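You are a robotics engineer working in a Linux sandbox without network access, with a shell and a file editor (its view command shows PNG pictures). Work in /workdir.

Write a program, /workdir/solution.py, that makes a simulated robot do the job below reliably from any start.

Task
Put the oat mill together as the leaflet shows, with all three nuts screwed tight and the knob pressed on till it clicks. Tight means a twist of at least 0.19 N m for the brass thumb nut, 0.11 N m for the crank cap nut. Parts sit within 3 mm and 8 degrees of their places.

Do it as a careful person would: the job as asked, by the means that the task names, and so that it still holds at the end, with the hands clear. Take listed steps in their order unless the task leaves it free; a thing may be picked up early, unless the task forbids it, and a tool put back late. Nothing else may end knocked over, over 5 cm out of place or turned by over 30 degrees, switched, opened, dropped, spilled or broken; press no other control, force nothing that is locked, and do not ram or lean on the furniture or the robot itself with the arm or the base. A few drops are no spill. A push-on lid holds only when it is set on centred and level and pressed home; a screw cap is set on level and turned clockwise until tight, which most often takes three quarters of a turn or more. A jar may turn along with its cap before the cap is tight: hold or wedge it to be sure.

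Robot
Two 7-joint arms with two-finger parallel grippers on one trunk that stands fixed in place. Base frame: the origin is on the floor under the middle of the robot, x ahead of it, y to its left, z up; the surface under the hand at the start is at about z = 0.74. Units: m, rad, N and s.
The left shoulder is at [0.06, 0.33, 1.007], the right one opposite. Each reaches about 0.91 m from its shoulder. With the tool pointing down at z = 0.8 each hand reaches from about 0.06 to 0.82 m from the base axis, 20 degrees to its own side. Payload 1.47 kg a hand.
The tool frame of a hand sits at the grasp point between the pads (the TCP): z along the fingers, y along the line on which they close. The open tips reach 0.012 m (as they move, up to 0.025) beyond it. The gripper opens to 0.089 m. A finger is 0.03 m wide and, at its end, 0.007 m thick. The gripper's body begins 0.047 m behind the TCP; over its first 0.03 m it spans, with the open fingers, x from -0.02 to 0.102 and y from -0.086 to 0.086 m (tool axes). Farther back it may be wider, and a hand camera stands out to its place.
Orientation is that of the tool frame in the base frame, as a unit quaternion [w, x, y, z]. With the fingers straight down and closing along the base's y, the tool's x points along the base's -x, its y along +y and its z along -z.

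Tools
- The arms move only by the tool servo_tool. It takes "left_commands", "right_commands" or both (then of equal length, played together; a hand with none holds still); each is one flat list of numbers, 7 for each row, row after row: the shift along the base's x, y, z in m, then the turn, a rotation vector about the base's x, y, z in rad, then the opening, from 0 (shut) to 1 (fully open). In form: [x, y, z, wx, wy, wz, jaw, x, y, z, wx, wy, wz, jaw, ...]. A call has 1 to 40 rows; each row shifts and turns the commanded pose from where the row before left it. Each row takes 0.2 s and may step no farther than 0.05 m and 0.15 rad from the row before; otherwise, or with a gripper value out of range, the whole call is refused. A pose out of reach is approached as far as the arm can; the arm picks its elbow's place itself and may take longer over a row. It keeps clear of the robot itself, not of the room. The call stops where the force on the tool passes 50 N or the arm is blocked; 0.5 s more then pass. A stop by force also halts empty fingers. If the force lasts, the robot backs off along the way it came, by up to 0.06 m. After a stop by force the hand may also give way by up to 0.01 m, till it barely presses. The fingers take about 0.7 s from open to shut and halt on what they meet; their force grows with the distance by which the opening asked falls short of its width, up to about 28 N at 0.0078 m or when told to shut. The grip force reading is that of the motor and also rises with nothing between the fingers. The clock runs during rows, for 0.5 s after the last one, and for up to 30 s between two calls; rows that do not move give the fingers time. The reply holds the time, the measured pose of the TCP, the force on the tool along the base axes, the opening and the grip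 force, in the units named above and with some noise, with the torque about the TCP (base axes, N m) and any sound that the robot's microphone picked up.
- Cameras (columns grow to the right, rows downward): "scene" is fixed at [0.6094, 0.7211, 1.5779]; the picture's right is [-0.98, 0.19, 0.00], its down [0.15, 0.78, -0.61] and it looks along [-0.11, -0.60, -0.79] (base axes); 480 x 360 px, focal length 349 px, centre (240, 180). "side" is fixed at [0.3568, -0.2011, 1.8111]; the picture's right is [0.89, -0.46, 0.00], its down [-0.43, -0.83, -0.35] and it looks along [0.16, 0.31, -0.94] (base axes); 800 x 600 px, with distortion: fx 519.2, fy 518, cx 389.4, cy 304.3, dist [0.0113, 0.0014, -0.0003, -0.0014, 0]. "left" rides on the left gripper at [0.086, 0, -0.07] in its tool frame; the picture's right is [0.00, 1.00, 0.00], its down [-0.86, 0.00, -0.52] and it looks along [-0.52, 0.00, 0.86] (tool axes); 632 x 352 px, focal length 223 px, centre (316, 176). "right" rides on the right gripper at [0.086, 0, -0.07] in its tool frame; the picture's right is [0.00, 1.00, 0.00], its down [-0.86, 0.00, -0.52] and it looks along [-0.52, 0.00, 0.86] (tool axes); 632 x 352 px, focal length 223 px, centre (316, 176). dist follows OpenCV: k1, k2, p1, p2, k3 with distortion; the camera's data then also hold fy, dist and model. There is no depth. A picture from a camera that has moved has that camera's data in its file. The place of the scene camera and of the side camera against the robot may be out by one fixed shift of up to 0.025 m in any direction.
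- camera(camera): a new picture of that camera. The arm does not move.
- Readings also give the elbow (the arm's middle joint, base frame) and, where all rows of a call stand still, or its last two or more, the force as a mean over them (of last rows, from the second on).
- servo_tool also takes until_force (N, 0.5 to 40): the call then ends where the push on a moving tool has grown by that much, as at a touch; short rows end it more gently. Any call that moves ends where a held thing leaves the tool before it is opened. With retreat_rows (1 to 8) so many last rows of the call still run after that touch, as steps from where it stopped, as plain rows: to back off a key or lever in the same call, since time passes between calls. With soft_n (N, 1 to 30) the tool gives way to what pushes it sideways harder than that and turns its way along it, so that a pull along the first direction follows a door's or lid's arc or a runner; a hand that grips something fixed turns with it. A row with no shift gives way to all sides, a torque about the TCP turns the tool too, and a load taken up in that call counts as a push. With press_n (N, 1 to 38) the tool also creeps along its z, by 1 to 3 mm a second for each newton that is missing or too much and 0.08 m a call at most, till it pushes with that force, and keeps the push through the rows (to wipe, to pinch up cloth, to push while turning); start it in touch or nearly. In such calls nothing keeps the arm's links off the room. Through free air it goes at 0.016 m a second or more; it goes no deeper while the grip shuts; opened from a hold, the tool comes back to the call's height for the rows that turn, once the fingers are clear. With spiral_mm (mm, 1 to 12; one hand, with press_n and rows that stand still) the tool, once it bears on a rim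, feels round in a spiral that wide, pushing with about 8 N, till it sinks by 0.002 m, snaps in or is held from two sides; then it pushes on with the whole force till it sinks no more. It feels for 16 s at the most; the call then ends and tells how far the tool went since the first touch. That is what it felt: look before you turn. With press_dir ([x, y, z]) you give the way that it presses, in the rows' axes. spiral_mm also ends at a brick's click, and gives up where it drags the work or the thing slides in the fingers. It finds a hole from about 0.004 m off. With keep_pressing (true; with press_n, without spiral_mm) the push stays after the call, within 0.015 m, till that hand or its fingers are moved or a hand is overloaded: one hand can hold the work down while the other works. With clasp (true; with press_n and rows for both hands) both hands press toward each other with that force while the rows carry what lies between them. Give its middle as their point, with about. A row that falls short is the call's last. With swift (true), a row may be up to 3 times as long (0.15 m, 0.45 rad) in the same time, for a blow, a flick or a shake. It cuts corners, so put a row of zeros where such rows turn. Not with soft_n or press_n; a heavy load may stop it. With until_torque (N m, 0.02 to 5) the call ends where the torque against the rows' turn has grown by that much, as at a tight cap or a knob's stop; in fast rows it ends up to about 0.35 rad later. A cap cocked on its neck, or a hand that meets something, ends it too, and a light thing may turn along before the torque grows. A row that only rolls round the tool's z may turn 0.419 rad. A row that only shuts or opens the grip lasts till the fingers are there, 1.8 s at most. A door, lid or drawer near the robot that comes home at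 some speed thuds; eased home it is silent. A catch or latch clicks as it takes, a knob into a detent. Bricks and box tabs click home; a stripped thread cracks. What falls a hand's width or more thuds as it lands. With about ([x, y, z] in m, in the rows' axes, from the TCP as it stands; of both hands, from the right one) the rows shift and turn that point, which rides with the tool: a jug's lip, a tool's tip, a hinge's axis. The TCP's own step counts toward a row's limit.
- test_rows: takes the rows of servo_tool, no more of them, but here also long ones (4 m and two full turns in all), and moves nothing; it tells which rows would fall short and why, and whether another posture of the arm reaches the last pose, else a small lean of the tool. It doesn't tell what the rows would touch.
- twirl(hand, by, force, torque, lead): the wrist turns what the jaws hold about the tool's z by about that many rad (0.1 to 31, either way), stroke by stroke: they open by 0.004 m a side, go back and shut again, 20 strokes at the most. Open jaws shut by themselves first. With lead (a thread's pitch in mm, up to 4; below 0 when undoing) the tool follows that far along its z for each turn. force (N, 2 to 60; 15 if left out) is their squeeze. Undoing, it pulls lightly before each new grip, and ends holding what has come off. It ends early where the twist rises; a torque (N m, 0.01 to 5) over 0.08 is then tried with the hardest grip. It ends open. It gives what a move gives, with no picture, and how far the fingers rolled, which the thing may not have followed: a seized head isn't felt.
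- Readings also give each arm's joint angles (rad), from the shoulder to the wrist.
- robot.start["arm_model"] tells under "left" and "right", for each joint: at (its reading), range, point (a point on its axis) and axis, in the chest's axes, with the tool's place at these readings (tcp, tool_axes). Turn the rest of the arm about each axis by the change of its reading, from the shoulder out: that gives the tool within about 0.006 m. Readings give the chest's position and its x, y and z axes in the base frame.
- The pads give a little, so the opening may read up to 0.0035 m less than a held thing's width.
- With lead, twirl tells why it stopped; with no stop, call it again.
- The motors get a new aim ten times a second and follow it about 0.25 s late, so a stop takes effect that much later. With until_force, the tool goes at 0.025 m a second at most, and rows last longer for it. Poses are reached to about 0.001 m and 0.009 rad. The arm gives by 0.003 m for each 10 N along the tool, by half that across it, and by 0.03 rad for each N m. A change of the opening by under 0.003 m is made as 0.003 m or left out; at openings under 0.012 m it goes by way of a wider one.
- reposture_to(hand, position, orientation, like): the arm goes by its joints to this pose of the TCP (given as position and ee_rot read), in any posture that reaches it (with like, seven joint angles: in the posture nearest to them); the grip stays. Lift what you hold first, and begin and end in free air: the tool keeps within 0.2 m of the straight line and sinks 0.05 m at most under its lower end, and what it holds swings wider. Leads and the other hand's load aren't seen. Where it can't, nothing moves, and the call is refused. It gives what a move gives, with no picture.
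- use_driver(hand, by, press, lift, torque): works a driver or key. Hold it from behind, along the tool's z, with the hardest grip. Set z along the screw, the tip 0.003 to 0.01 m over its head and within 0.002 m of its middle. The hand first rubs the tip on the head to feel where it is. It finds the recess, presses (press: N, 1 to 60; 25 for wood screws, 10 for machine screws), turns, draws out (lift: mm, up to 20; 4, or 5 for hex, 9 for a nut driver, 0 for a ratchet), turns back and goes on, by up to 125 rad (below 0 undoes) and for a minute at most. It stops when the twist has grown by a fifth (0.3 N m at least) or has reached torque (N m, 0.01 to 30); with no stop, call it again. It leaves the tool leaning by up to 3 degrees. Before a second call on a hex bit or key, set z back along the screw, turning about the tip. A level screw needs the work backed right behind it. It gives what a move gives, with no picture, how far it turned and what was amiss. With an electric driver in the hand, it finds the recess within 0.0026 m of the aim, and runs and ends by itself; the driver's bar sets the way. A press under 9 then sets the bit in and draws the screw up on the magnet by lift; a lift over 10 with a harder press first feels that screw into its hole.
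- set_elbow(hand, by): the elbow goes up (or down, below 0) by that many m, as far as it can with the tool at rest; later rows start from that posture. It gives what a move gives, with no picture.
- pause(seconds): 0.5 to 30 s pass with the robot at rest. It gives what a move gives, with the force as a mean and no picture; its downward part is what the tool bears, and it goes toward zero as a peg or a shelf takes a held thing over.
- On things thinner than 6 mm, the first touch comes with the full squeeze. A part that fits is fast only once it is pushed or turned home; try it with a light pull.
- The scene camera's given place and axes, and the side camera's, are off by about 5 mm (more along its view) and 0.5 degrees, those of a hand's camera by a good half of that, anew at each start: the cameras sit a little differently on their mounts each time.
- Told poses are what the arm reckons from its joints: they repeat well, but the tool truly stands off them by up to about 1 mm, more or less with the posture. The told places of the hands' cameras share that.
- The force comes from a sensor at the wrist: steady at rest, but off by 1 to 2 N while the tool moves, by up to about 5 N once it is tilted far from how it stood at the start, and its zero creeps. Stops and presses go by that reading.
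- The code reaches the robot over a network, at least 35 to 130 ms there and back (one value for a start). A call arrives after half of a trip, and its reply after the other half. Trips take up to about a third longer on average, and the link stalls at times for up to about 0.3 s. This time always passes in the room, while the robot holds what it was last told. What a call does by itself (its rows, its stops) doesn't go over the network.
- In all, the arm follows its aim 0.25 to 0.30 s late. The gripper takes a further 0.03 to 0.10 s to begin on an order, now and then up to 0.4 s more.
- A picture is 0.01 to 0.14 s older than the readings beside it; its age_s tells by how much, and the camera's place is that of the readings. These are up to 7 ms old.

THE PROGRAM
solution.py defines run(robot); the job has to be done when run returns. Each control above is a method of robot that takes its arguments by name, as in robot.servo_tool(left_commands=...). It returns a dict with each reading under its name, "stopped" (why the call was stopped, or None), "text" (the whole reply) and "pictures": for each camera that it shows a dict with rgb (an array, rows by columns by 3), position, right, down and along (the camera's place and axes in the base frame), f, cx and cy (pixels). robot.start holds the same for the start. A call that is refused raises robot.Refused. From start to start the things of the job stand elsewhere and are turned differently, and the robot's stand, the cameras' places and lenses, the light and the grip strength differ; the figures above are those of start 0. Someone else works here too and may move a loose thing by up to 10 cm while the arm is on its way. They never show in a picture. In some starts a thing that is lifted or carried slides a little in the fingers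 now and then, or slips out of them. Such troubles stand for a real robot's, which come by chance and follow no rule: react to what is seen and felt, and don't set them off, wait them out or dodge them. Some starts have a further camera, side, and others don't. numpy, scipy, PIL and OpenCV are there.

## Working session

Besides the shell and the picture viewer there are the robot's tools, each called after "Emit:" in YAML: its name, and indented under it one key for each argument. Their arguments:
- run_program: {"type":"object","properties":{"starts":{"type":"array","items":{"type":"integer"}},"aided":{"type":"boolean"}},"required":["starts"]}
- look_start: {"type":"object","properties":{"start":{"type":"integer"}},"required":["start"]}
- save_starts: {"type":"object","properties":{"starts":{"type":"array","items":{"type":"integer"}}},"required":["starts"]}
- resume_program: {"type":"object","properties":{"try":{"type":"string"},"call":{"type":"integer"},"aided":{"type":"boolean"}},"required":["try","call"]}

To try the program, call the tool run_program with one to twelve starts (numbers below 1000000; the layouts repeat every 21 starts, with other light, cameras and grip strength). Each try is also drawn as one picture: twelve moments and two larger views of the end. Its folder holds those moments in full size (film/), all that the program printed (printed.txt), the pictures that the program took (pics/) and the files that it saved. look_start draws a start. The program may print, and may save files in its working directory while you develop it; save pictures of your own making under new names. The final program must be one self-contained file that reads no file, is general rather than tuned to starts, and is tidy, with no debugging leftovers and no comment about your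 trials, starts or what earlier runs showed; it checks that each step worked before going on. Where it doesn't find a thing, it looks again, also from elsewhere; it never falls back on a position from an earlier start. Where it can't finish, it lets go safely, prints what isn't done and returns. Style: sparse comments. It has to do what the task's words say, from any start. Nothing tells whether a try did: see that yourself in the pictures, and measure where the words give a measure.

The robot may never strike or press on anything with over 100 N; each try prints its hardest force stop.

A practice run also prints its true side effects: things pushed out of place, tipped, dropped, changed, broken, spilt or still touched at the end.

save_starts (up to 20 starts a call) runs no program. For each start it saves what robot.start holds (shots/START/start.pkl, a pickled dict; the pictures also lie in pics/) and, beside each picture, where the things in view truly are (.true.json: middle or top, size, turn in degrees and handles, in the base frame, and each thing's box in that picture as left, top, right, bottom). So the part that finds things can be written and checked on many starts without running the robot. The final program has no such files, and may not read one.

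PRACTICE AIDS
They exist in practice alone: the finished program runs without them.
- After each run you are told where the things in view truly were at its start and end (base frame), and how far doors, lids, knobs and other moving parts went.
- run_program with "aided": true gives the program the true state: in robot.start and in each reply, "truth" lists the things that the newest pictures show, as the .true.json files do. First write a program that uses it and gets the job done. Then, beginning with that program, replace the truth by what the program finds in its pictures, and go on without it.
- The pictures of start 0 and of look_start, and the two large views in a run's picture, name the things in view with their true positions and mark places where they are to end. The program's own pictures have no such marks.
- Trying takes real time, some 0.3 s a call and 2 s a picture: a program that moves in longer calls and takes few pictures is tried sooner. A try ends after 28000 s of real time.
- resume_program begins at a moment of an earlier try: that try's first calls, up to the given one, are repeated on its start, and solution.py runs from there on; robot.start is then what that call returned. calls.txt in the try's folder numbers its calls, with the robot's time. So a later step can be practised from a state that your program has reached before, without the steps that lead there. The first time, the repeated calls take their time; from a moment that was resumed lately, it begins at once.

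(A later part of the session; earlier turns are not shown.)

```bash
cd /workdir; cat src/10_geometry.py src/15_hand.py src/20_shapes.py
```

```text
"""Assembles the oat mill: finds the parts with the hand cameras and fits them in the leaflet's order."""
import collections
import contextlib
import copy
import functools
import itertools

import cv2
import numpy as np
from scipy import ndimage
from scipy.optimize import least_squares
from scipy.spatial import cKDTree
from scipy.spatial.transform import Rotation

MM = 1e-3
DEG = np.pi / 180
EX, EY, EZ = np.eye(3)
DOWN = np.diag([-1.0, 1.0, -1.0])
inv = np.linalg.inv


class Trouble(Exception):
    """A step did not work out; it may be tried again."""


class Refusal(Trouble):
    """The robot would not make a move."""


# Geometry

def rot(vector):
    return Rotation.from_rotvec(np.array(vector, float)).as_matrix()


def rotvec(R):
    return Rotation.from_matrix(np.array(R[..., :3, :3])).as_rotvec()


def frame(p=(0, 0, 0), R=np.eye(3)):
    p, R = np.asarray(p, float), np.asarray(R)
    T = np.zeros(np.broadcast_shapes(p.shape[:-1], R.shape[:-2]) + (4, 4))
    T[..., :3, :3], T[..., :3, 3], T[..., 3, 3] = R[..., :3, :3], p, 1
    return T


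def spin(angle):
    return frame(R=rot(np.multiply.outer(angle, EZ)))


def apply(T, points):
    return np.asarray(points) @ T[:3, :3].T + T[:3, 3]


def apply_all(Ts, points):
    return points @ Ts[:, :3, :3].transpose(0, 2, 1) + Ts[:, None, :3, 3]


def shifted(T, by):
    return frame(T[..., :3, 3] + by, T)


def turned(T, vector, about):
    R = rot(vector)
    return frame(about - R @ about, R) @ T


def norm(v):
    return np.linalg.norm(v, axis=-1)


def unit(v):
    return v / np.maximum(norm(v), 1e-12)[..., None]


def dot(a, b):
    return (a * b).sum(-1)


def wrap(angle, period=2 * np.pi):
    return (angle + period / 2) % period - period / 2


def circle(step):
    return np.arange(0, 360, step) * DEG


def heading(angle):
    return np.stack([np.cos(angle), np.sin(angle), np.zeros_like(angle)], -1)


def bearing(v):
    return np.arctan2(v[..., 1], v[..., 0])


def swing(a, b):
    """Rotation vector of the shortest turn from direction a to direction b."""
    axis = np.cross(a, b)
    return unit(axis) * np.arctan2(norm(axis), dot(a, b))[..., None]


def lean(T):
    return np.arccos(np.clip(T[..., 2, 2], -1, 1))


def is_near(A, B, distance):
    return norm((A - B)[:3, 3]) + 0.05 * norm(rotvec(A @ inv(B))) < distance


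def line(A, B, step):
    """Poses along the straight way from A to B, without A."""
    shift, turn = (B - A)[:3, 3], rotvec(B @ inv(A))
    count = int(np.ceil(max(norm(shift) / step, norm(turn) / min(0.12, 15 * step), 1)))
    share = np.arange(1, count + 1)[:, None] / count
    return frame(A[:3, 3] + share * shift, rot(share * turn) @ A[:3, :3])


# The hand, in its tool frame

FULL_OPENING = 0.0887
FINGERTIPS = (0, 1, 4, 5)


def fingertip(width):
    """How far the tips reach beyond the tool's origin; they swing on links as they shut."""
    return np.sqrt(0.055 ** 2 - (0.0355 - (FULL_OPENING - width) / 2) ** 2) - 0.030


def finger_outline(width):
    """Points and tangents along the edges that the fingertips show to the hand's camera."""
    sides = np.array([[[-10, 0, -2.1], [9, 0, -2.1]], [[-14.3, 0, -33], [-14.3, 0, -8]],
                      [[15, 3.5, -2.2], [15, 5.5, -2.2]], [[15, 7.45, -5], [15, 7.45, -16]]])
    sides = sides * MM + [0, width / 2, fingertip(width)]
    first, last = np.r_[sides, sides * [1, -1, 1]].transpose(1, 0, 2)
    return np.concatenate(np.linspace(first, last, 12, axis=1)), np.repeat(unit(last - first), 12, 0)


def hand_boxes(width):
    h, t = width / 2 / MM, fingertip(width) / MM
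    finger = np.array([[[-15.5, h, t - 10], [15.5, h + 7, t]],
                       [[-15.5, h, t - 40], [15.5, h + 12, t - 10]],
                       [[-14, h, t - 70], [14, h + 26, t - 40]],
                       [[-8, h, -90], [8, min(h + 53, 87), t - 52]]])
    body = [[[-22, -54, -60], [22, 54, -47]], [[-26, -54, -77], [26, 54, -60]], [[-32, -54, -100], [32, 54, -77]],
            [[-40, -54, -190], [40, 54, -100]], [[-60, -17, -130], [80, 17, -80]], [[70, -17, -104], [114, 17, -65]],
            [[-55, -55, -290], [55, 55, -190]]]
    return np.concatenate([finger, np.sort(finger * [1, -1, 1], axis=1), body]) * MM


def swept_boxes(shut, opened):
    a, b = hand_boxes(shut), hand_boxes(opened)
    return np.stack([np.minimum(a, b)[:, 0], np.maximum(a, b)[:, 1]], 1)


def box_corners(boxes):
    return np.array([corner for box in boxes for corner in itertools.product(*box.T)])


def box_gaps(Ts, boxes, points, enough):
    """For each pose of the boxes, their least distance from the points; that of the fingertips counts double."""
    gaps = np.full(len(Ts), float(enough))
    low, high = boxes[:, 0].min(0) - enough, boxes[:, 1].max(0) + enough
    for first in range(0, len(Ts), 72):
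        batch = Ts[first:first + 72]
        corners = apply_all(batch, box_corners(boxes))
        near = points[((points > corners.min((0, 1)) - enough) & (points < corners.max((0, 1)) + enough)).all(1)]
        back = np.float32(inv(batch))
        local = back[:, :3, :3] @ np.float32(near.T) + back[:, :3, 3:]
        owner, index = np.nonzero(((local > np.float32(low)[:, None]) & (local < np.float32(high)[:, None])).all(1))
        local = np.ascontiguousarray(local[owner, :, index].T)
        for k, (a, b) in enumerate(np.float32(boxes[..., None])):
            distance = (abs(local - (a + b) / 2) - (b - a) / 2).max(0) * (2 if k in FINGERTIPS else 1)
            close = distance < enough
            np.minimum.at(gaps, first + owner[close], np.float64(distance[close]))
    return gaps


# Shapes; their measures are given in millimetres

class Outline:
    """A closed polygon, listed counter-clockwise."""

    def __init__(self, corners):
        self.corners = np.array(corners, float)
        self.sides = np.roll(self.corners, -1, 0) - self.corners
        self.sharp = dot(unit(self.sides), unit(np.roll(self.sides, 1, 0))) < np.cos(32 * DEG)
        self.origin = self.corners.min(0) - 1
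        cells = np.int32(np.round((self.corners - self.origin) * 10))
        self.raster = cv2.fillPoly(np.zeros(cells.max(0) + 10, np.uint8), [cells[:, ::-1].copy()], 1) > 0

    def holds(self, a, b):
        return self.raster[tuple(np.clip(np.int32((v - o) * 10 + 0.5), 0, n - 1)
                                 for v, o, n in zip((a, b), self.origin, self.raster.shape))]

    def walk(self, step):
        lengths = norm(self.sides)
        at = spread(0, lengths.sum(), step)
        side = np.searchsorted(np.cumsum(lengths), at)
        share = 1 - (np.cumsum(lengths)[side] - at) / lengths[side]
        return self.corners[side] + share[:, None] * self.sides[side], unit(self.sides[side])


def spread(low, high, step):
    count = max(1, round((high - low) / step))
    return low + (np.arange(count) + 0.5) * (high - low) / count


class Lathe:
    """A solid of revolution about a vertical axis through (x, 0)."""

    def __init__(self, profile, x=0.0, cut=False):
        self.profile, self.x, self.cut = Outline(profile), x, cut
        self.high = self.profile.corners[:, 1].max()

    def holds(self, x, y, z):
        return self.profile.holds(np.hypot(x - self.x, y), z)

    def creases(self, step):
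        for r, z in self.profile.corners[self.profile.sharp & (self.profile.corners[:, 0] > 0)]:
            angle = spread(0, 2 * np.pi, min(step / r, 0.6))
            yield np.c_[r * heading(angle) + [self.x, 0, z], heading(angle + np.pi / 2)]

    def flanks(self, step):
        at, along = self.profile.walk(step)
        outward = (along[:, 1] > 0.2) & (not self.cut)
        return np.c_[np.full(len(at), self.x) * MM, at * MM, along][outward]


class Prism:
    def __init__(self, outline, low, high, cut=False):
        self.outline, self.low, self.high, self.cut = Outline(outline), low, high, cut

    def holds(self, x, y, z):
        return self.outline.holds(x, y) & (z >= self.low - 0.01) & (z <= self.high + 0.01)

    def creases(self, step):
        at, along = self.outline.walk(step)
        for z in (self.low, self.high):
            yield np.c_[at, np.full(len(at), z), along, np.zeros(len(at))]
        for x, y in self.outline.corners[self.outline.sharp]:
            yield np.array([[x, y, z, 0, 0, 1] for z in spread(self.low, self.high, step)])

    def flanks(self, step):
        return np.zeros((0, 5))


def tube(inner, outer, low, high, **options):
    return Lathe([(inner, low), (outer, low), (outer, high), (inner, high)], **options)


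def block(x0, x1, half, low, high, **options):
    return Prism([(x0, -half), (x1, -half), (x1, half), (x0, half)], low, high, **options)


def rounded(x0, x1, half, radius, low, high):
    y = half - radius
    centres = [(x1 - radius, y), (x0 + radius, y), (x0 + radius, -y), (x1 - radius, -y)]
    arcs = [centre + radius * heading((k + np.linspace(0, 1, 7)) * np.pi / 2)[:, :2] for k, centre in enumerate(centres)]
    return Prism(np.concatenate(arcs), low, high)


def hexagon(across_flats, low, high, **options):
    return Prism(across_flats / 3 ** 0.5 * heading(np.arange(30, 360, 60) * DEG)[:, :2], low, high, **options)


class Shape:
    """A part: its edges to match against pictures and its bulk for hiding and clearance."""

    def __init__(self, name, pieces, grip=None, period=0, step=1.2, opaque=True):
        self.name, self.pieces, self.grip, self.opaque = name, pieces, grip, opaque
        self.period, self.step = period * DEG, step * MM
        creases = np.concatenate([edge for piece in pieces for edge in piece.creases(step)])
        around = np.array([self.holds(*(creases[:, :3] + d).T) for d in itertools.product((-0.3, 0.3), repeat=3)])
        creases = creases[around.any(0) & ~around.all(0)]
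        self.creases, self.tangents = creases[:, :3] * MM, creases[:, 3:]
        self.flanks = np.concatenate([piece.flanks(step) for piece in pieces])
        self.box = np.array([self.creases.min(0), self.creases.max(0)])
        self.box[1, 2] = max(piece.high for piece in pieces) * MM
        self.centre, self.height = self.box.mean(0), self.box[1, 2]
        self.long = self.box[1, 0] > 2 * self.box[1, 1]
        self.radius = norm(self.creases - self.centre).max()
        self.cell = self.step / 3
        self.origin = self.box[0] - 2 * self.cell
        axes = [np.arange(low, high + 3 * self.cell, self.cell) for low, high in zip(self.origin, self.box[1])]
        solid = self.holds(*[axis / MM for axis in np.ix_(*axes)])
        self.core = ndimage.minimum_filter(solid, 2, origin=-1)
        skin = np.argwhere(solid & ~ndimage.binary_erosion(solid)) * self.cell + self.origin
        self.skin = np.r_[thin_out(self.creases, 2 * MM), thin_out(skin, max(4, step) * MM)]
        ways = unit(np.random.default_rng(0).normal(size=(300, 3)))
        self.hull = thin_out(self.skin[(ways @ self.skin.T).argmax(1)], self.radius / 8)
        self.bulk = thin_out(np.argwhere(ndimage.binary_erosion(solid)) * self.cell + self.origin, self.radius / 4)

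    def holds(self, x, y, z):
        inside = False
        for piece in self.pieces:
            inside = inside & ~piece.holds(x, y, z) if piece.cut else inside | piece.holds(x, y, z)
        return inside

    def hides(self, points, eye):
        rays = unit(eye - points)
        near, far = ray_spans(points, rays, self.box[None])
        near, far = np.maximum(near[:, 0], 1.5 * self.cell), far[:, 0]
        hidden = (far > near) & self.opaque
        if hidden.any():
            depth = near[hidden, None] + np.arange(0, (far - near).max(), 2 * self.cell)
            cells = np.int32((points[hidden, None] + depth[..., None] * rays[hidden, None] - self.origin) / self.cell)
            index = np.ravel_multi_index(cells.transpose(2, 0, 1), self.core.shape, mode="clip")
            hidden[hidden] = self.core.ravel()[index].any(1)
        return hidden

    def edges(self, eye):
        """Points and tangents of the creases and outlines that are seen from eye."""
        x, r, z, dr, dz = self.flanks.T
        cosine = (r + dr / dz * (eye[2] - z)) / np.hypot(eye[0] - x, eye[1])
        x, r, z, dr, dz, cosine = np.tile(np.c_[self.flanks, cosine][abs(cosine) < 1], (2, 1)).T
        out = heading(np.arctan2(eye[1], eye[0] - x) + np.arccos(cosine) * np.repeat([1, -1], len(x) // 2))
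        points = np.r_[self.creases, r[:, None] * out + np.c_[x, 0 * x, z]]
        tangents = np.r_[self.tangents, dr[:, None] * out + dz[:, None] * EZ]
        seen = ~self.hides(points + np.r_[0 * self.creases, out * self.cell], eye)
        return points[seen], tangents[seen]


def thin_out(points, cell):
    points = points[np.random.default_rng(0).permutation(len(points))]
    keys = np.floor(points / cell) @ [1, 1e4, 1e8]
    return points[np.unique(keys, return_index=True)[1]]


def ray_spans(starts, rays, boxes):
    """Where each ray enters and leaves each box."""
    scale = 1 / np.where(rays == 0, 1e-12, rays)[:, None]
    a, b = (boxes[:, 0] - starts[:, None]) * scale, (boxes[:, 1] - starts[:, None]) * scale
    return np.minimum(a, b).max(2), np.maximum(a, b).min(2)


class Grip:
    """Where the pads may bear on a part: all round it, or on flats that face the given bearings."""

    def __init__(self, width, low, high, flats=(), offsets=(0,), at=np.eye(4)):
        self.width, self.low, self.high, self.flat, self.offsets = width * MM, low, high, bool(flats), offsets
        self.frame = at
        self.yaws = (np.array(flats or range(0, 360, 10)) - 90) * DEG


ROD_X, PIN_X = 66, 75
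SIDES = (90, 270)
ROD_HOLES = [tube(0, 3.6, 0, 12, x=x, cut=True) for x in (-ROD_X, ROD_X)]
RODS = [Lathe([(0, 19), (3, 19), (2.8, 168), (0, 168)], x=x) for x in (-ROD_X, ROD_X)]

BOARD = Shape("board", [block(-360, 360, 160, -9, 0)], period=180, step=6)
PEG = Shape("peg", [tube(0, 2.5, 0, 16)])
HOLDER = Shape("axle holder", [tube(3.3, 14, 0, 12)])
REST = Shape("crank rest", [block(-7, 7, 20, 0, 20)], period=180, step=2)
FIXTURES = [(HOLDER, 165, 95), (REST, 242, -95)] + [(PEG, -150 - 55 * k, 95) for k in range(4)]
CARD = Shape("leaflet", [Prism([(0, 0), (154, 0), (154, 267)], -214, 214)], period=360, step=12, opaque=False)

BASE = Shape("base", [rounded(-95, 95, 50, 12, 0, 19), tube(28.5, 32, 19, 22), *RODS], period=180, step=3)
CUP = Shape("flour cup", [Lathe([(0, 0), (27, 0), (27, 37), (24.5, 37), (24.5, 2), (0, 2)])],
            Grip(54, 8, 37), step=2)
SIEVE = Shape("flour sieve", [Lathe([(0, 0), (23, 0), (23, 6), (27, 6), (27, 18), (24.4, 18), (20.4, 7), (20.4, 1), (0, 1)])],
              Grip(54, 6, 18), step=2)
POST = Shape("spacer post", [tube(3.6, 9, 0, 56)], Grip(18, 10, 56))
DECK = Shape("burr deck", [tube(23, 27, 12, 20), block(-28, 28, 4.2, 12, 20, cut=True), block(-82, 82, 28, 0, 12),
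                           tube(0, 17.5, 0, 12, cut=True), block(-1.5, 1.5, 18, 8, 12), tube(0, 7, 0, 12),
                           tube(0, 3.3, 0, 12, cut=True), *ROD_HOLES],
             Grip(56, 0, 12, SIDES, (0, -14, 14, -28, 28)), 180, 2)
AXLE = Shape("axle", [tube(0, 3, 0, 12), tube(0, 7, 12, 15), hexagon(8, 15, 101.5), tube(0, 2.6, 101.5, 113)],
             Grip(8, 60, 101, range(0, 360, 60)), 60, 1.5)
CONE = Shape("cone burr", [Lathe([(0, 0), (14, 0), (14, 3), (9.3, 16), (8.8, 17), (8.8, 28), (0, 28)]),
                           hexagon(8.6, 0, 28, cut=True)], Grip(17.6, 17, 28), 60, 1)
RING = Shape("ring burr", [block(-27, 27, 3, 0, 6), Lathe([(0, 0), (22, 0), (22, 21), (21, 22), (0, 22)]),
                           tube(0, 14.7, 0, 22, cut=True)], Grip(44, 6, 21), 180)
HOPPER = Shape("hopper", [tube(22.6, 26.4, 0, 15.6), Lathe([(22.6, 16.2), (26.4, 16.2), (28.5, 42), (25.8, 42)])],
               Grip(57, 28, 42), step=2, opaque=False)
BRIDGE = Shape("bridge", [block(-82, 82, 12, 0, 12), tube(0, 8.5, 0, 12), tube(0, 5.2, 0, 12, cut=True), *ROD_HOLES],
               Grip(24, 0, 12, SIDES, (0, -14, 14, -28, 28, -42, 42)), 180, 2)
NUT = Shape("thumb nut", [Lathe([(3, 0), (6, 0), (6, 5.5), (12.7, 6.2), (12.9, 11), (12.6, 16), (3, 16)])],
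            Grip(26, 6, 15.5))
CRANK = Shape("crank", [tube(0, 9, 0, 24), rounded(3, 81, 6, 5.9, 20, 24), tube(0, 2.5, 24, 40, x=PIN_X),
                        hexagon(8.6, 0, 24, cut=True)], Grip(18, 0, 24, SIDES), 360)
CAP = Shape("cap nut", [Lathe([(3, 0), (12, 0), (12, 12.6), (8.5, 16), (4.5, 17.5), (0, 18), (0, 12), (3, 12)])],
            Grip(24, 0, 12))
KNOB = Shape("knob", [Lathe([(2.7, 0), (10.5, 0), (10.5, 17.5), (12.3, 22.5), (13, 29.5), (7, 34), (0, 34), (0, 16), (2.7, 16)])],
             Grip(26, 22, 32))
PIN_GRIP = Grip(5, 25, 40, at=frame(PIN_X * MM * EX))
REVERSIBLE = (POST, BRIDGE)


def reversed_pose(shape, T):
    return turned(T, np.pi * T[:3, 0], apply(T, shape.centre))
```

```bash
cd /workdir; cat src/30_view.py src/41_arm.py src/70_plan.py
```

```text
# Pictures

class Camera:
    """A hand camera: where it is said to sit on the tool, and how it truly sits against that."""

    def __init__(self):
        self.mounts = []
        self.error = np.eye(4)
        self.table_shade = np.float32([-0.03, 5.1, -0.17])

    @property
    def mount(self):
        T = np.mean(self.mounts[:40], axis=0)
        return frame(T[:3, 3], rot(rotvec(T)))


def told_pose(picture):
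    R = np.c_[picture["right"], picture["down"], picture["along"]]
    return frame(picture["position"], rot(rotvec(R)))


def pixels(picture, pose, points):
    lens = np.array([[picture["f"], 0, picture["cx"] - 0.5], [0, picture["f"], picture["cy"] - 0.5], [0, 0, 1]]) @ pose[:3, :3].T
    local = lens @ np.reshape(points, (-1, 3)).T - lens @ pose[:3, 3:]
    return np.where(local[2] > 1e-3, local[:2] / np.maximum(local[2], 1e-3), -1e3).T.reshape(np.shape(points)[:-1] + (2,))


def sample(image, at, method=cv2.INTER_LINEAR):
    if at.ndim == 2:
        return sample(image, at[None], method)[0] if len(at) else np.zeros((0,) + image.shape[2:])
    return cv2.remap(image, np.ascontiguousarray(at, np.float32), None, method)


class View:
    def __init__(self, picture, camera, width, load=()):
        self.picture, self.camera, self.width, self.load = picture, camera, width, load
        self.rgb = np.ascontiguousarray(picture["rgb"], np.uint8)
        self.told = told_pose(picture)
        self.tool = self.told @ inv(camera.mount)
        self.hand = hand_boxes(width)[:9] + np.array([[-1, 0, -1], [1, 0, 1]]) * MM

    @property
    def pose(self):
        return self.told @ self.camera.error

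    @property
    def eye(self):
        return self.pose[:3, 3]

    def smooth(self):
        return cv2.GaussianBlur(np.float32(self.rgb), (0, 0), 0.7)

    def grain(self):
        """Edge direction at each pixel as a doubled angle, near unit length where the edge is clear."""
        gx, gy = (cv2.Scharr(self.smooth, -1, *d, scale=1 / 32) for d in ((1, 0), (0, 1)))
        xx, yy, xy = dot(gx, gx), dot(gy, gy), dot(gx, gy)
        energy = 0.5 * (xx + yy) + 0.5 * cv2.dilate(xx + yy, np.ones((3, 3))) + 20
        return np.dstack([xx - yy, 2 * xy]) / energy[..., None]

    def soft_grain(self):
        return cv2.GaussianBlur(self.grain, (0, 0), 1.2)

    def free(self):
        """Mask of the pixels that the fingers leave free."""
        height, width = self.rgb.shape[:2]
        shown = self.shows(self.eye + self.rays(np.mgrid[2:width:4, 2:height:4].T.reshape(-1, 2)))
        return cv2.resize(np.uint8(shown).reshape(len(range(2, height, 4)), -1), (width, height))

    def from_tool(self):
        view = copy.copy(self)
        view.told, view.tool, view.load = self.camera.mount, np.eye(4), ()
        return view

    def pixels(self, points):
        return pixels(self.picture, self.pose, points)

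    def rays(self, at):
        centre = self.picture["cx"] - 0.5, self.picture["cy"] - 0.5
        return unit(np.c_[at - centre, np.full(len(at), self.picture["f"])]) @ self.pose[:3, :3].T

    def shows(self, points):
        at = self.pixels(points)
        inside = ((at > 3) & (at < np.array(self.rgb.shape[1::-1]) - 4)).all(1)
        to_tool = inv(self.tool)
        local = apply(to_tool, points)
        near, far = ray_spans(local, unit(apply(to_tool, self.eye) - local), self.hand)
        return inside & ~(far > np.maximum(near, 0)).any(1)

    def edges(self, shape, T, others=()):
        """The shape's edges in this picture: points, pixels, normals, and pixel shift per point shift."""
        pose = self.pose
        points, tangents = shape.edges(apply(inv(T), pose[:3, 3]))
        points, tangents = apply(T, points), tangents @ T[:3, :3].T
        seen = self.shows(points)
        for other in (*others, *self.load):
            back = inv(other.pose)
            seen &= ~other.shape.hides(apply(back, points), apply(back, pose[:3, 3]))
        across = np.cross(unit(points - pose[:3, 3]), tangents)
        seen &= norm(across) > 0.25
        points, across = points[seen], across[seen]
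        normals = across @ pose[:3, :2]
        depth = (points - pose[:3, 3]) @ pose[:3, 2]
        return points, self.pixels(points), unit(normals), across * (self.picture["f"] / depth / norm(normals))[:, None]

    def offsets(self, at, normals, reach):
        """How far along each normal the likeliest edge in the picture lies, and how clear it is."""
        steps = np.arange(-np.ceil(reach) - 1.5, np.ceil(reach) + 1.6, 0.5)
        line = at[:, None] + steps[:, None] * normals[:, None]
        colours = sample(self.smooth, line, cv2.INTER_CUBIC)
        slope = norm(colours[:, 2:] - colours[:, :-2])
        before, here, after = slope[:, :-2], slope[:, 1:-1], slope[:, 2:]
        clear = dot(sample(self.grain, line[:, 2:-2]), doubled(normals)[:, None]).clip(0) * (here >= before) * (here > after)
        best = np.argmax(clear * here ** 0.3 * np.exp(-(steps[2:-2] / reach) ** 2), axis=1)
        pick = np.arange(len(at)), best
        fine = 0.25 * (after - before)[pick] / np.maximum((2 * here - before - after)[pick], 1e-6)
        return steps[2:-2][best] + fine.clip(-0.25, 0.25), clear[pick] ** 2


def doubled(normals):
    x, y = normals.T
    return np.c_[x * x - y * y, 2 * x * y]


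def balanced(normals, weights):
    """Weights for edges such that plain stripes, as of wood or a shadow, bear out nothing."""
    return weights * (1 - doubled(normals) @ np.average(doubled(normals), 0, weights))


class Thing:
    def __init__(self, shape, pose):
        self.shape, self.pose = shape, pose

    @property
    def centre(self):
        return apply(self.pose, self.shape.centre)

    @property
    def skin(self):
        return apply(self.pose, self.shape.skin)


def support(shape, T, views, others=()):
    """How many of the shape's edges the pictures bear out, and of how many; its outline counts for more than its creases."""
    found, count = 0, 20
    for view in views:
        _, at, normals, _ = view.edges(shape, T, others)
        if len(at):
            beyond = normals @ cv2.convexHull(np.ascontiguousarray(at, np.float32))[:, 0].T - dot(normals, at)[:, None]
            weights = balanced(normals, np.where(np.minimum(beyond.max(1), -beyond.min(1)) < 0.7, 3, 1))
            found += weights @ dot(sample(view.grain, at), doubled(normals))
            count += weights.sum()
    return np.array([found, count])


def agreement(shape, T, views, others=()):
    return np.divide(*support(shape, T, views, others))


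def leeway(shift, turn, axes=np.eye(3)):
    """Stiffness of a pose that is known within shift (mm) and turn (degrees) along the given axes."""
    R = np.kron(np.eye(2), axes[:3, :3])
    return R @ np.diag(np.r_[np.ones(3) * shift * MM, np.ones(3) * turn * DEG] ** -2) @ R.T


def refine(shape, T, views, stiffness=leeway(10, 20), reaches=(4, 3, 2, 1.5, 1, 1), others=(), anchor=None, pivot=None):
    """Slides the pose until the shape's edges lie on those of the pictures."""
    anchor = T if anchor is None else anchor
    pivot = shape.centre if pivot is None else pivot
    for reach in reaches:
        centre = apply(T, pivot)
        rows = [np.zeros((0, 8))]
        for view in views:
            points, at, normals, gain = view.edges(shape, T, others)
            if len(points):
                rows.append(np.column_stack([gain, np.cross(points - centre, gain), *view.offsets(at, normals, reach)]))
        rows = np.concatenate(rows)
        J, offsets, clear = rows[:, :6], rows[:, 6], rows[:, 7]
        strayed = np.r_[centre - apply(anchor, pivot), rotvec(T @ inv(anchor))]
        step, scale = np.zeros(6), reach
        for _ in range(4):
            weighted = J.T * (clear / reach / (1 + ((offsets - J @ step) / scale) ** 2) ** 2)
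            step = np.linalg.solve(weighted @ J + stiffness, weighted @ offsets - stiffness @ strayed)
            scale = max(0.7 * scale, 0.6)
        T = shifted(turned(T, step[3:], centre), step[:3])
    return T


SWIVEL = -0.25
PARKING = (0.3, 0.04, 0.08)


def upright_tool(p, yaw):
    """Tool pointing down, with its camera standing out toward the bearing yaw."""
    return frame(p, spin(yaw + np.pi)[..., :3, :3] @ DOWN)


class Arm:
    def __init__(self, robot, side):
        self.robot, self.side = robot, side
        self.sign = 1 if side == "left" else -1
        self.kinematics = Kinematics(robot.start["arm_model"][side], np.array(robot.start["chest position"]))
        self.shoulder = self.kinematics.shoulder
        self.parking = upright_tool(self.shoulder + PARKING, 0)
        self.camera = Camera()
        self.jaw = FULL_OPENING
        self.held = self.grip = self.lost = None
        self.steadying = False
        self.heard = ""
        self.read(robot.start)
        self.aim = self.pose

    def read(self, reply):
        def value(name):
            return reply[f"{self.side}_{name}"]

        self.pose = frame(value("position"), Rotation.from_quat(np.roll(value("ee_rot"), -1)).as_matrix())
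        self.width, self.joints = value("width"), np.array(value("joint angles"))
        self.heard += str(reply.get("heard") or "")

    def call(self, control, **arguments):
        """Works one of the robot's controls and returns why it stopped short, if it did."""
        try:
            reply = getattr(self.robot, control)(**arguments)
        except self.robot.Refused as refusal:
            raise Refusal(f"the robot refused a move ({refusal})") from refusal
        self.read(reply)
        stopped = reply["stopped"] or ""
        if self.held and ("left the tool" in stopped or self.width < self.grip.width / 3):
            self.lost, self.held, self.aim = self.load, None, self.pose
            raise Trouble(f"the {self.lost.shape.name} slipped out of the fingers")
        return stopped

    @property
    def load(self):
        return Thing(self.held.shape, self.pose @ self.held.pose)

    def boxes(self):
        boxes = hand_boxes(self.width)
        return np.r_[boxes, [[self.held.skin.min(0), self.held.skin.max(0)]]] if self.held else boxes

    def skin(self):
        grids = [np.stack(np.meshgrid(*np.linspace(low, high, 6).T), -1).reshape(-1, 3) for low, high in self.boxes()]
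        return apply(self.pose, np.concatenate(grids))

    def posture(self, T):
        return self.kinematics.solve(T[None], SWIVEL)[0][0]

    def strain(self, Ts):
        """How awkward each tool pose is for the arm; infinite where it is out of reach."""
        q, spare = self.kinematics.solve(Ts, SWIVEL)
        low, high = self.kinematics.limits.T
        room = np.min(np.c_[q - low, high - q, q[:, 5], 2.25 - abs(q[:, 4])], axis=1)
        cost = (1 - spare / 0.02).clip(0) + (1 - room / 0.6).clip(0) + (np.pi - lean(Ts)) ** 2
        to_other = apply_all(Ts, np.array([0 * EZ, -0.25 * EZ])) - (self.shoulder * [1, -1, 1] + PARKING)
        return np.where((spare > 2 * MM) & (room > 0.2) & (norm(to_other[..., :2]).min(1) > 0.2), cost, np.inf)

    def reaches(self, Ts):
        return np.isfinite(self.strain(Ts))

    def drawn_in(self, T):
        """T, or the nearest pose within reach on the way from it to the shoulder."""
        inward = unit((self.shoulder - T[:3, 3]) * [1, 1, 0])
        Ts = shifted(T, np.arange(0, 0.2, 0.01)[:, None] * inward)
        return Ts[np.argmax(self.reaches(Ts))]

    def sweep(self, A, B):
        """The tool's poses while the joints go evenly from A to B."""
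        a, b = self.joints if is_near(A, self.aim, MM) else self.posture(A), self.posture(B)
        return self.kinematics.tool(np.linspace(a, b, 3 + int(norm((A - B)[:3, 3]) / 0.02 + abs(a - b).max() / 0.12)))

    def follow(self, poses, **options):
        """Moves through the poses and returns why the arm stopped short, if it did."""
        poses = np.concatenate([self.aim[None], poses])
        steps = np.c_[np.diff(poses[:, :3, 3], axis=0), rotvec(poses[1:] @ inv(poses[:-1]))]
        rows = np.c_[steps, np.full(len(steps), self.jaw / FULL_OPENING)]
        for first in range(0, len(rows), 40):
            stopped = self.call("servo_tool", **{f"{self.side}_commands": rows[first:first + 40].ravel().tolist()}, **options)
            if stopped:
                break
        if "row's line" in stopped:
            way = unit((poses[-1] - poses[0])[:3, 3])
            self.aim = shifted(self.aim, way * dot(way, (self.pose - self.aim)[:3, 3]))
        else:
            self.aim = self.pose if stopped or "press_n" in options else poses[-1]
        return stopped

    def move(self, T, step=0.025, rest=1, **options):
        return self.follow([*line(self.aim, T, step), *[T] * rest], **options)

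    def rest(self, rows=3, **options):
        return self.follow([self.aim] * rows, **options)

    def open(self, width):
        self.jaw = min(width, FULL_OPENING)
        if abs(self.jaw - self.width) > 1.5 * MM:
            self.rest()

    def reposture(self, T, joints=None, splits=3):
        """Goes to T by the joints, in shorter legs where the way bends more than the robot allows."""
        joints = self.posture(T) if joints is None else joints
        way = self.kinematics.tool(np.linspace(self.joints, joints, 9))
        at = way[:, :3, 3]
        bow, sag = norm(at - np.linspace(at[0], at[-1], 9)).max(), at[[0, -1], 2].min() - at[:, 2].min()
        if bow < 0.17 and sag < 0.04:
            with contextlib.suppress(Refusal):
                stopped = self.call("reposture_to", hand=self.side, position=T[:3, 3].tolist(), like=joints.tolist(),
                                    orientation=np.roll(Rotation.from_matrix(T[:3, :3]).as_quat(), 1).tolist())
                self.aim = self.pose if stopped else T
                return stopped
        if not splits:
            raise Refusal("the arm finds no way")
        return self.reposture(way[4], (self.joints + joints) / 2, splits - 1) or self.reposture(T, joints, splits - 1)

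    def look(self):
        picture = self.robot.camera(camera=self.side)["pictures"][self.side]
        self.camera.mounts.append(inv(self.pose) @ told_pose(picture))
        return View(picture, self.camera, self.width, [self.load] if self.held else ())


# Choosing grasps

PITCHES = np.r_[-35:40:5, 40:100:10] * DEG
ROOMY, TIGHT = 7 * MM, 1.5 * MM
SPREADS = (16 * MM, 7 * MM)
RELEASE = 9 * MM
LIFT = 30 * MM
FAIR = 7.5

Plan = collections.namedtuple("Plan", "cost arm grip grasp spread")


def purchase(grip, grasp):
    """Length in millimetres over which the pads bear on the part."""
    tip = fingertip(grip.width)
    middle = apply(grasp, tip * EZ)[0]
    best = 0
    for x in middle + np.arange(-12, 13, 4) * MM if len(grip.offsets) > 1 else [0]:
        on_pad = apply(inv(grasp), x * EX + spread(grip.low, grip.high, 0.5)[:, None] * EZ * MM)
        inset = np.minimum(15 * MM - abs(on_pad[:, 0]), 19 * MM - abs(tip - 19 * MM - on_pad[:, 2]))
        best = max(best, 0.5 * (inset / (4 * MM)).clip(0, 1).sum())
    return best


@functools.lru_cache(None)
def grasps(grip):
    """Tool poses in the grip's frame with their costs, the best first."""
    found = []
    tip = fingertip(grip.width)
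    heights = np.arange(max(grip.low - 5, grip.high - 34), grip.high + 6, 1.5)
    for pitch, x, aside, z in itertools.product(PITCHES, grip.offsets, (0, -4, 4, -8, 8), heights):
        if aside and len(grip.offsets) > 1:
            continue
        grasp = frame(np.array([x + aside, 0, z]) * MM, DOWN @ rot(pitch * EY)) @ frame(-tip * EZ)
        hold = purchase(grip, grasp)
        if hold > 3:
            weakness = 6 / min(hold, 30) + 5 / (1 + min(purchase(grip, shifted(grasp, 6 * MM * EZ)), 24))
            found.append((weakness + abs(x) / 50 + abs(aside) / 25 + 0.3 * abs(pitch) + 0.2 * (pitch < 0), grasp))
    return sorted(found, key=lambda entry: entry[0])


class Site:
    """Where a hand takes or leaves a part: prices tool poses by reach and by room."""

    def __init__(self, bench, pose, rise, without=None):
        self.bench, self.pose, self.rise = bench, pose, rise
        points = bench.obstacles(without)
        self.points = points[norm(points - pose[:3, 3]) < 0.4]

    def costs(self, arms, Ts, boxes):
        costs = np.array([np.maximum(arm.strain(Ts), arm.strain(shifted(Ts, self.rise * EZ))) for arm in arms])
        possible = np.isfinite(costs).any(0)
        gaps = self.bench.gaps(Ts[possible], boxes, self.points, ROOMY)
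        costs[:, possible] += np.where(gaps > TIGHT, 4 * (1 - gaps / ROOMY) ** 3, np.inf)
        return costs

    def choose(self, arms, Ts, boxes):
        """The arm and the index of the tool pose that suit best."""
        costs = self.costs(arms, Ts, boxes)
        if not np.isfinite(costs).any():
            raise Trouble("the hand cannot get there")
        a, k = np.unravel_index(costs.argmin(), costs.shape)
        return arms[a], k


def plan_grasp(arms, shape, grip, source, target, from_below=False):
    """The best grasp that suits both sites; its cost is infinite if there is none."""
    width, yaws = grip.width, grip.yaws
    fits = abs(wrap(yaws[:, None] - yaws, (shape.period or DEG) if grip is shape.grip else 2 * np.pi)) < DEG
    sides = grip.frame @ spin(yaws) @ turned(np.eye(4), from_below * np.pi * EY, (grip.low + grip.high) / 2 * MM * EZ)
    best = Plan(np.inf, None, grip, None, None)
    for cost, grasp in grasps(grip):
        if cost > best.cost:
            break
        spun = sides @ grasp
        tilts = sum(np.pi - lean(site.pose @ spun).max() for site in (source, target))
        if cost + tilts ** 2 / 2 > best.cost:
            continue
        leaving = target.costs(arms, target.pose @ spun, swept_boxes(width, width + RELEASE))
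        costs = cost + np.where(fits, leaving[:, None], np.inf).min(2)
        keep = costs.min(0) < best.cost
        keep[keep] = box_gaps(spun[keep], hand_boxes(width + 3 * MM), shape.skin, MM) > 0
        spun, costs = spun[keep], costs[:, keep]
        for narrow, opening in enumerate(SPREADS if keep.any() else ()):
            total = costs + 0.5 * narrow + source.costs(arms, source.pose @ spun, swept_boxes(width, width + opening))
            a, k = np.unravel_index(total.argmin(), total.shape)
            if total[a, k] < best.cost:
                best = Plan(total[a, k], arms[a], grip, spun[k], opening)
    return best


def rough_grips(thing):
    """Grips across the thing's middle as it lies; good enough to move it to a better place."""
    ways = heading(circle(5)[:36])
    points = thing.skin - thing.centre
    along, across = points @ ways.T, points @ np.cross(EZ, ways).T
    low, high = (pick(np.where(abs(across) < 0.016, along, np.nan), axis=0) for pick in (np.nanmin, np.nanmax))
    axis = thing.pose[:3, 0 if thing.shape.long else 2]
    for k in round(bearing(axis) / DEG / 5) + np.array([0, 18]):
        width, middle = (high - low)[k % 36], (high + low)[k % 36] / 2
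        if width < 0.075:
            at = frame(thing.centre + middle * ways[k % 36], spin(bearing(ways[k % 36])))
            yield Grip(width / MM, -6, 3, (0, 180), at=inv(thing.pose) @ at)


def rests(shape, lying):
    """Turns in which to set the shape down, upright or on its side."""
    tilt = (90 if lying else 15 if shape is CRANK else 0) * DEG
    return spin(circle(60) if lying else np.arange(0, shape.period or 1, 60 * DEG) + np.pi / 2) @ frame(R=rot(tilt * EY))


def resting_site(bench, thing, spot, turn):
    T = frame(spot, turn) @ frame(-thing.shape.centre)
    return Site(bench, shifted(T, (spot - apply(T, thing.shape.skin).min(0)) * EZ), LIFT, thing)


def plan_fetch(bench, arms, shape, target_without):
    """How to take a loose thing of this shape: the plan, the thing, its pose, and a site if it must be set down first."""
    sources = [(thing, Site(bench, T, LIFT, thing)) for thing in bench.loose if thing.shape is shape
               for T in (thing.pose, reversed_pose(shape, thing.pose))[:1 + (shape in REVERSIBLE and lean(thing.pose) > 1)]]
    best = min(((plan_grasp(arms, shape, shape.grip, source, target_without(thing)), thing, source.pose, None)
                for thing, source in sources), key=lambda option: option[0].cost)
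    for thing, source in sources:
        overturned = lean(source.pose) > 115 * DEG
        grip = PIN_GRIP if shape is CRANK and lean(source.pose) > 1 and not overturned else shape.grip
        moves = [(grip, rests(shape, overturned), overturned)] + [(rough, [source.pose], False) for rough in rough_grips(thing)]
        for grip, turns, from_below in moves:
            if best[0].cost < FAIR or plan_grasp(arms, shape, grip, source, source, from_below).arm is None:
                continue
            for spot in bench.free_spots(shape.radius, 3):
                for site in (resting_site(bench, thing, spot, turn) for turn in turns if best[0].cost >= FAIR):
                    plan = plan_grasp(arms, shape, grip, source, site, from_below)
                    if plan.arm and not from_below:
                        onward = plan_grasp(arms, shape, shape.grip, site, target_without(thing)).cost
                        plan = plan._replace(cost=(FAIR + max(plan.cost, min(onward, 5 * FAIR))) / 2)
                    if plan.cost < best[0].cost - 0.5:
                        best = plan, thing, source.pose, site
                if best[0].cost < 1.5 * FAIR:
                    break
    return best


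def upright_axes(pose):
    """Axes in the tool frame: across the held part, along the closing line, and along the part."""
    z = pose[:3, 2]
    x = unit(np.cross(EY, z))
    return np.c_[x, np.cross(z, x), z]


def squared(grip, pose):
    """The part's pose in the tool frame once the pads have centred and straightened it."""
    pose = pose @ grip.frame
    pads = apply(inv(pose), 0.017 * EZ)
    pivot = apply(pose, [pads[0] * (len(grip.offsets) > 1), 0, np.clip(pads[2], grip.low * MM, grip.high * MM)])
    closing = bearing(pose[1, :3])
    if grip.flat:
        closing -= min(wrap(closing - np.pi / 2 - grip.yaws), key=abs)
    return shifted(turned(pose, swing(pose[:3, :3] @ heading(closing), EY), pivot), -pivot[1] * EY) @ inv(grip.frame)
```

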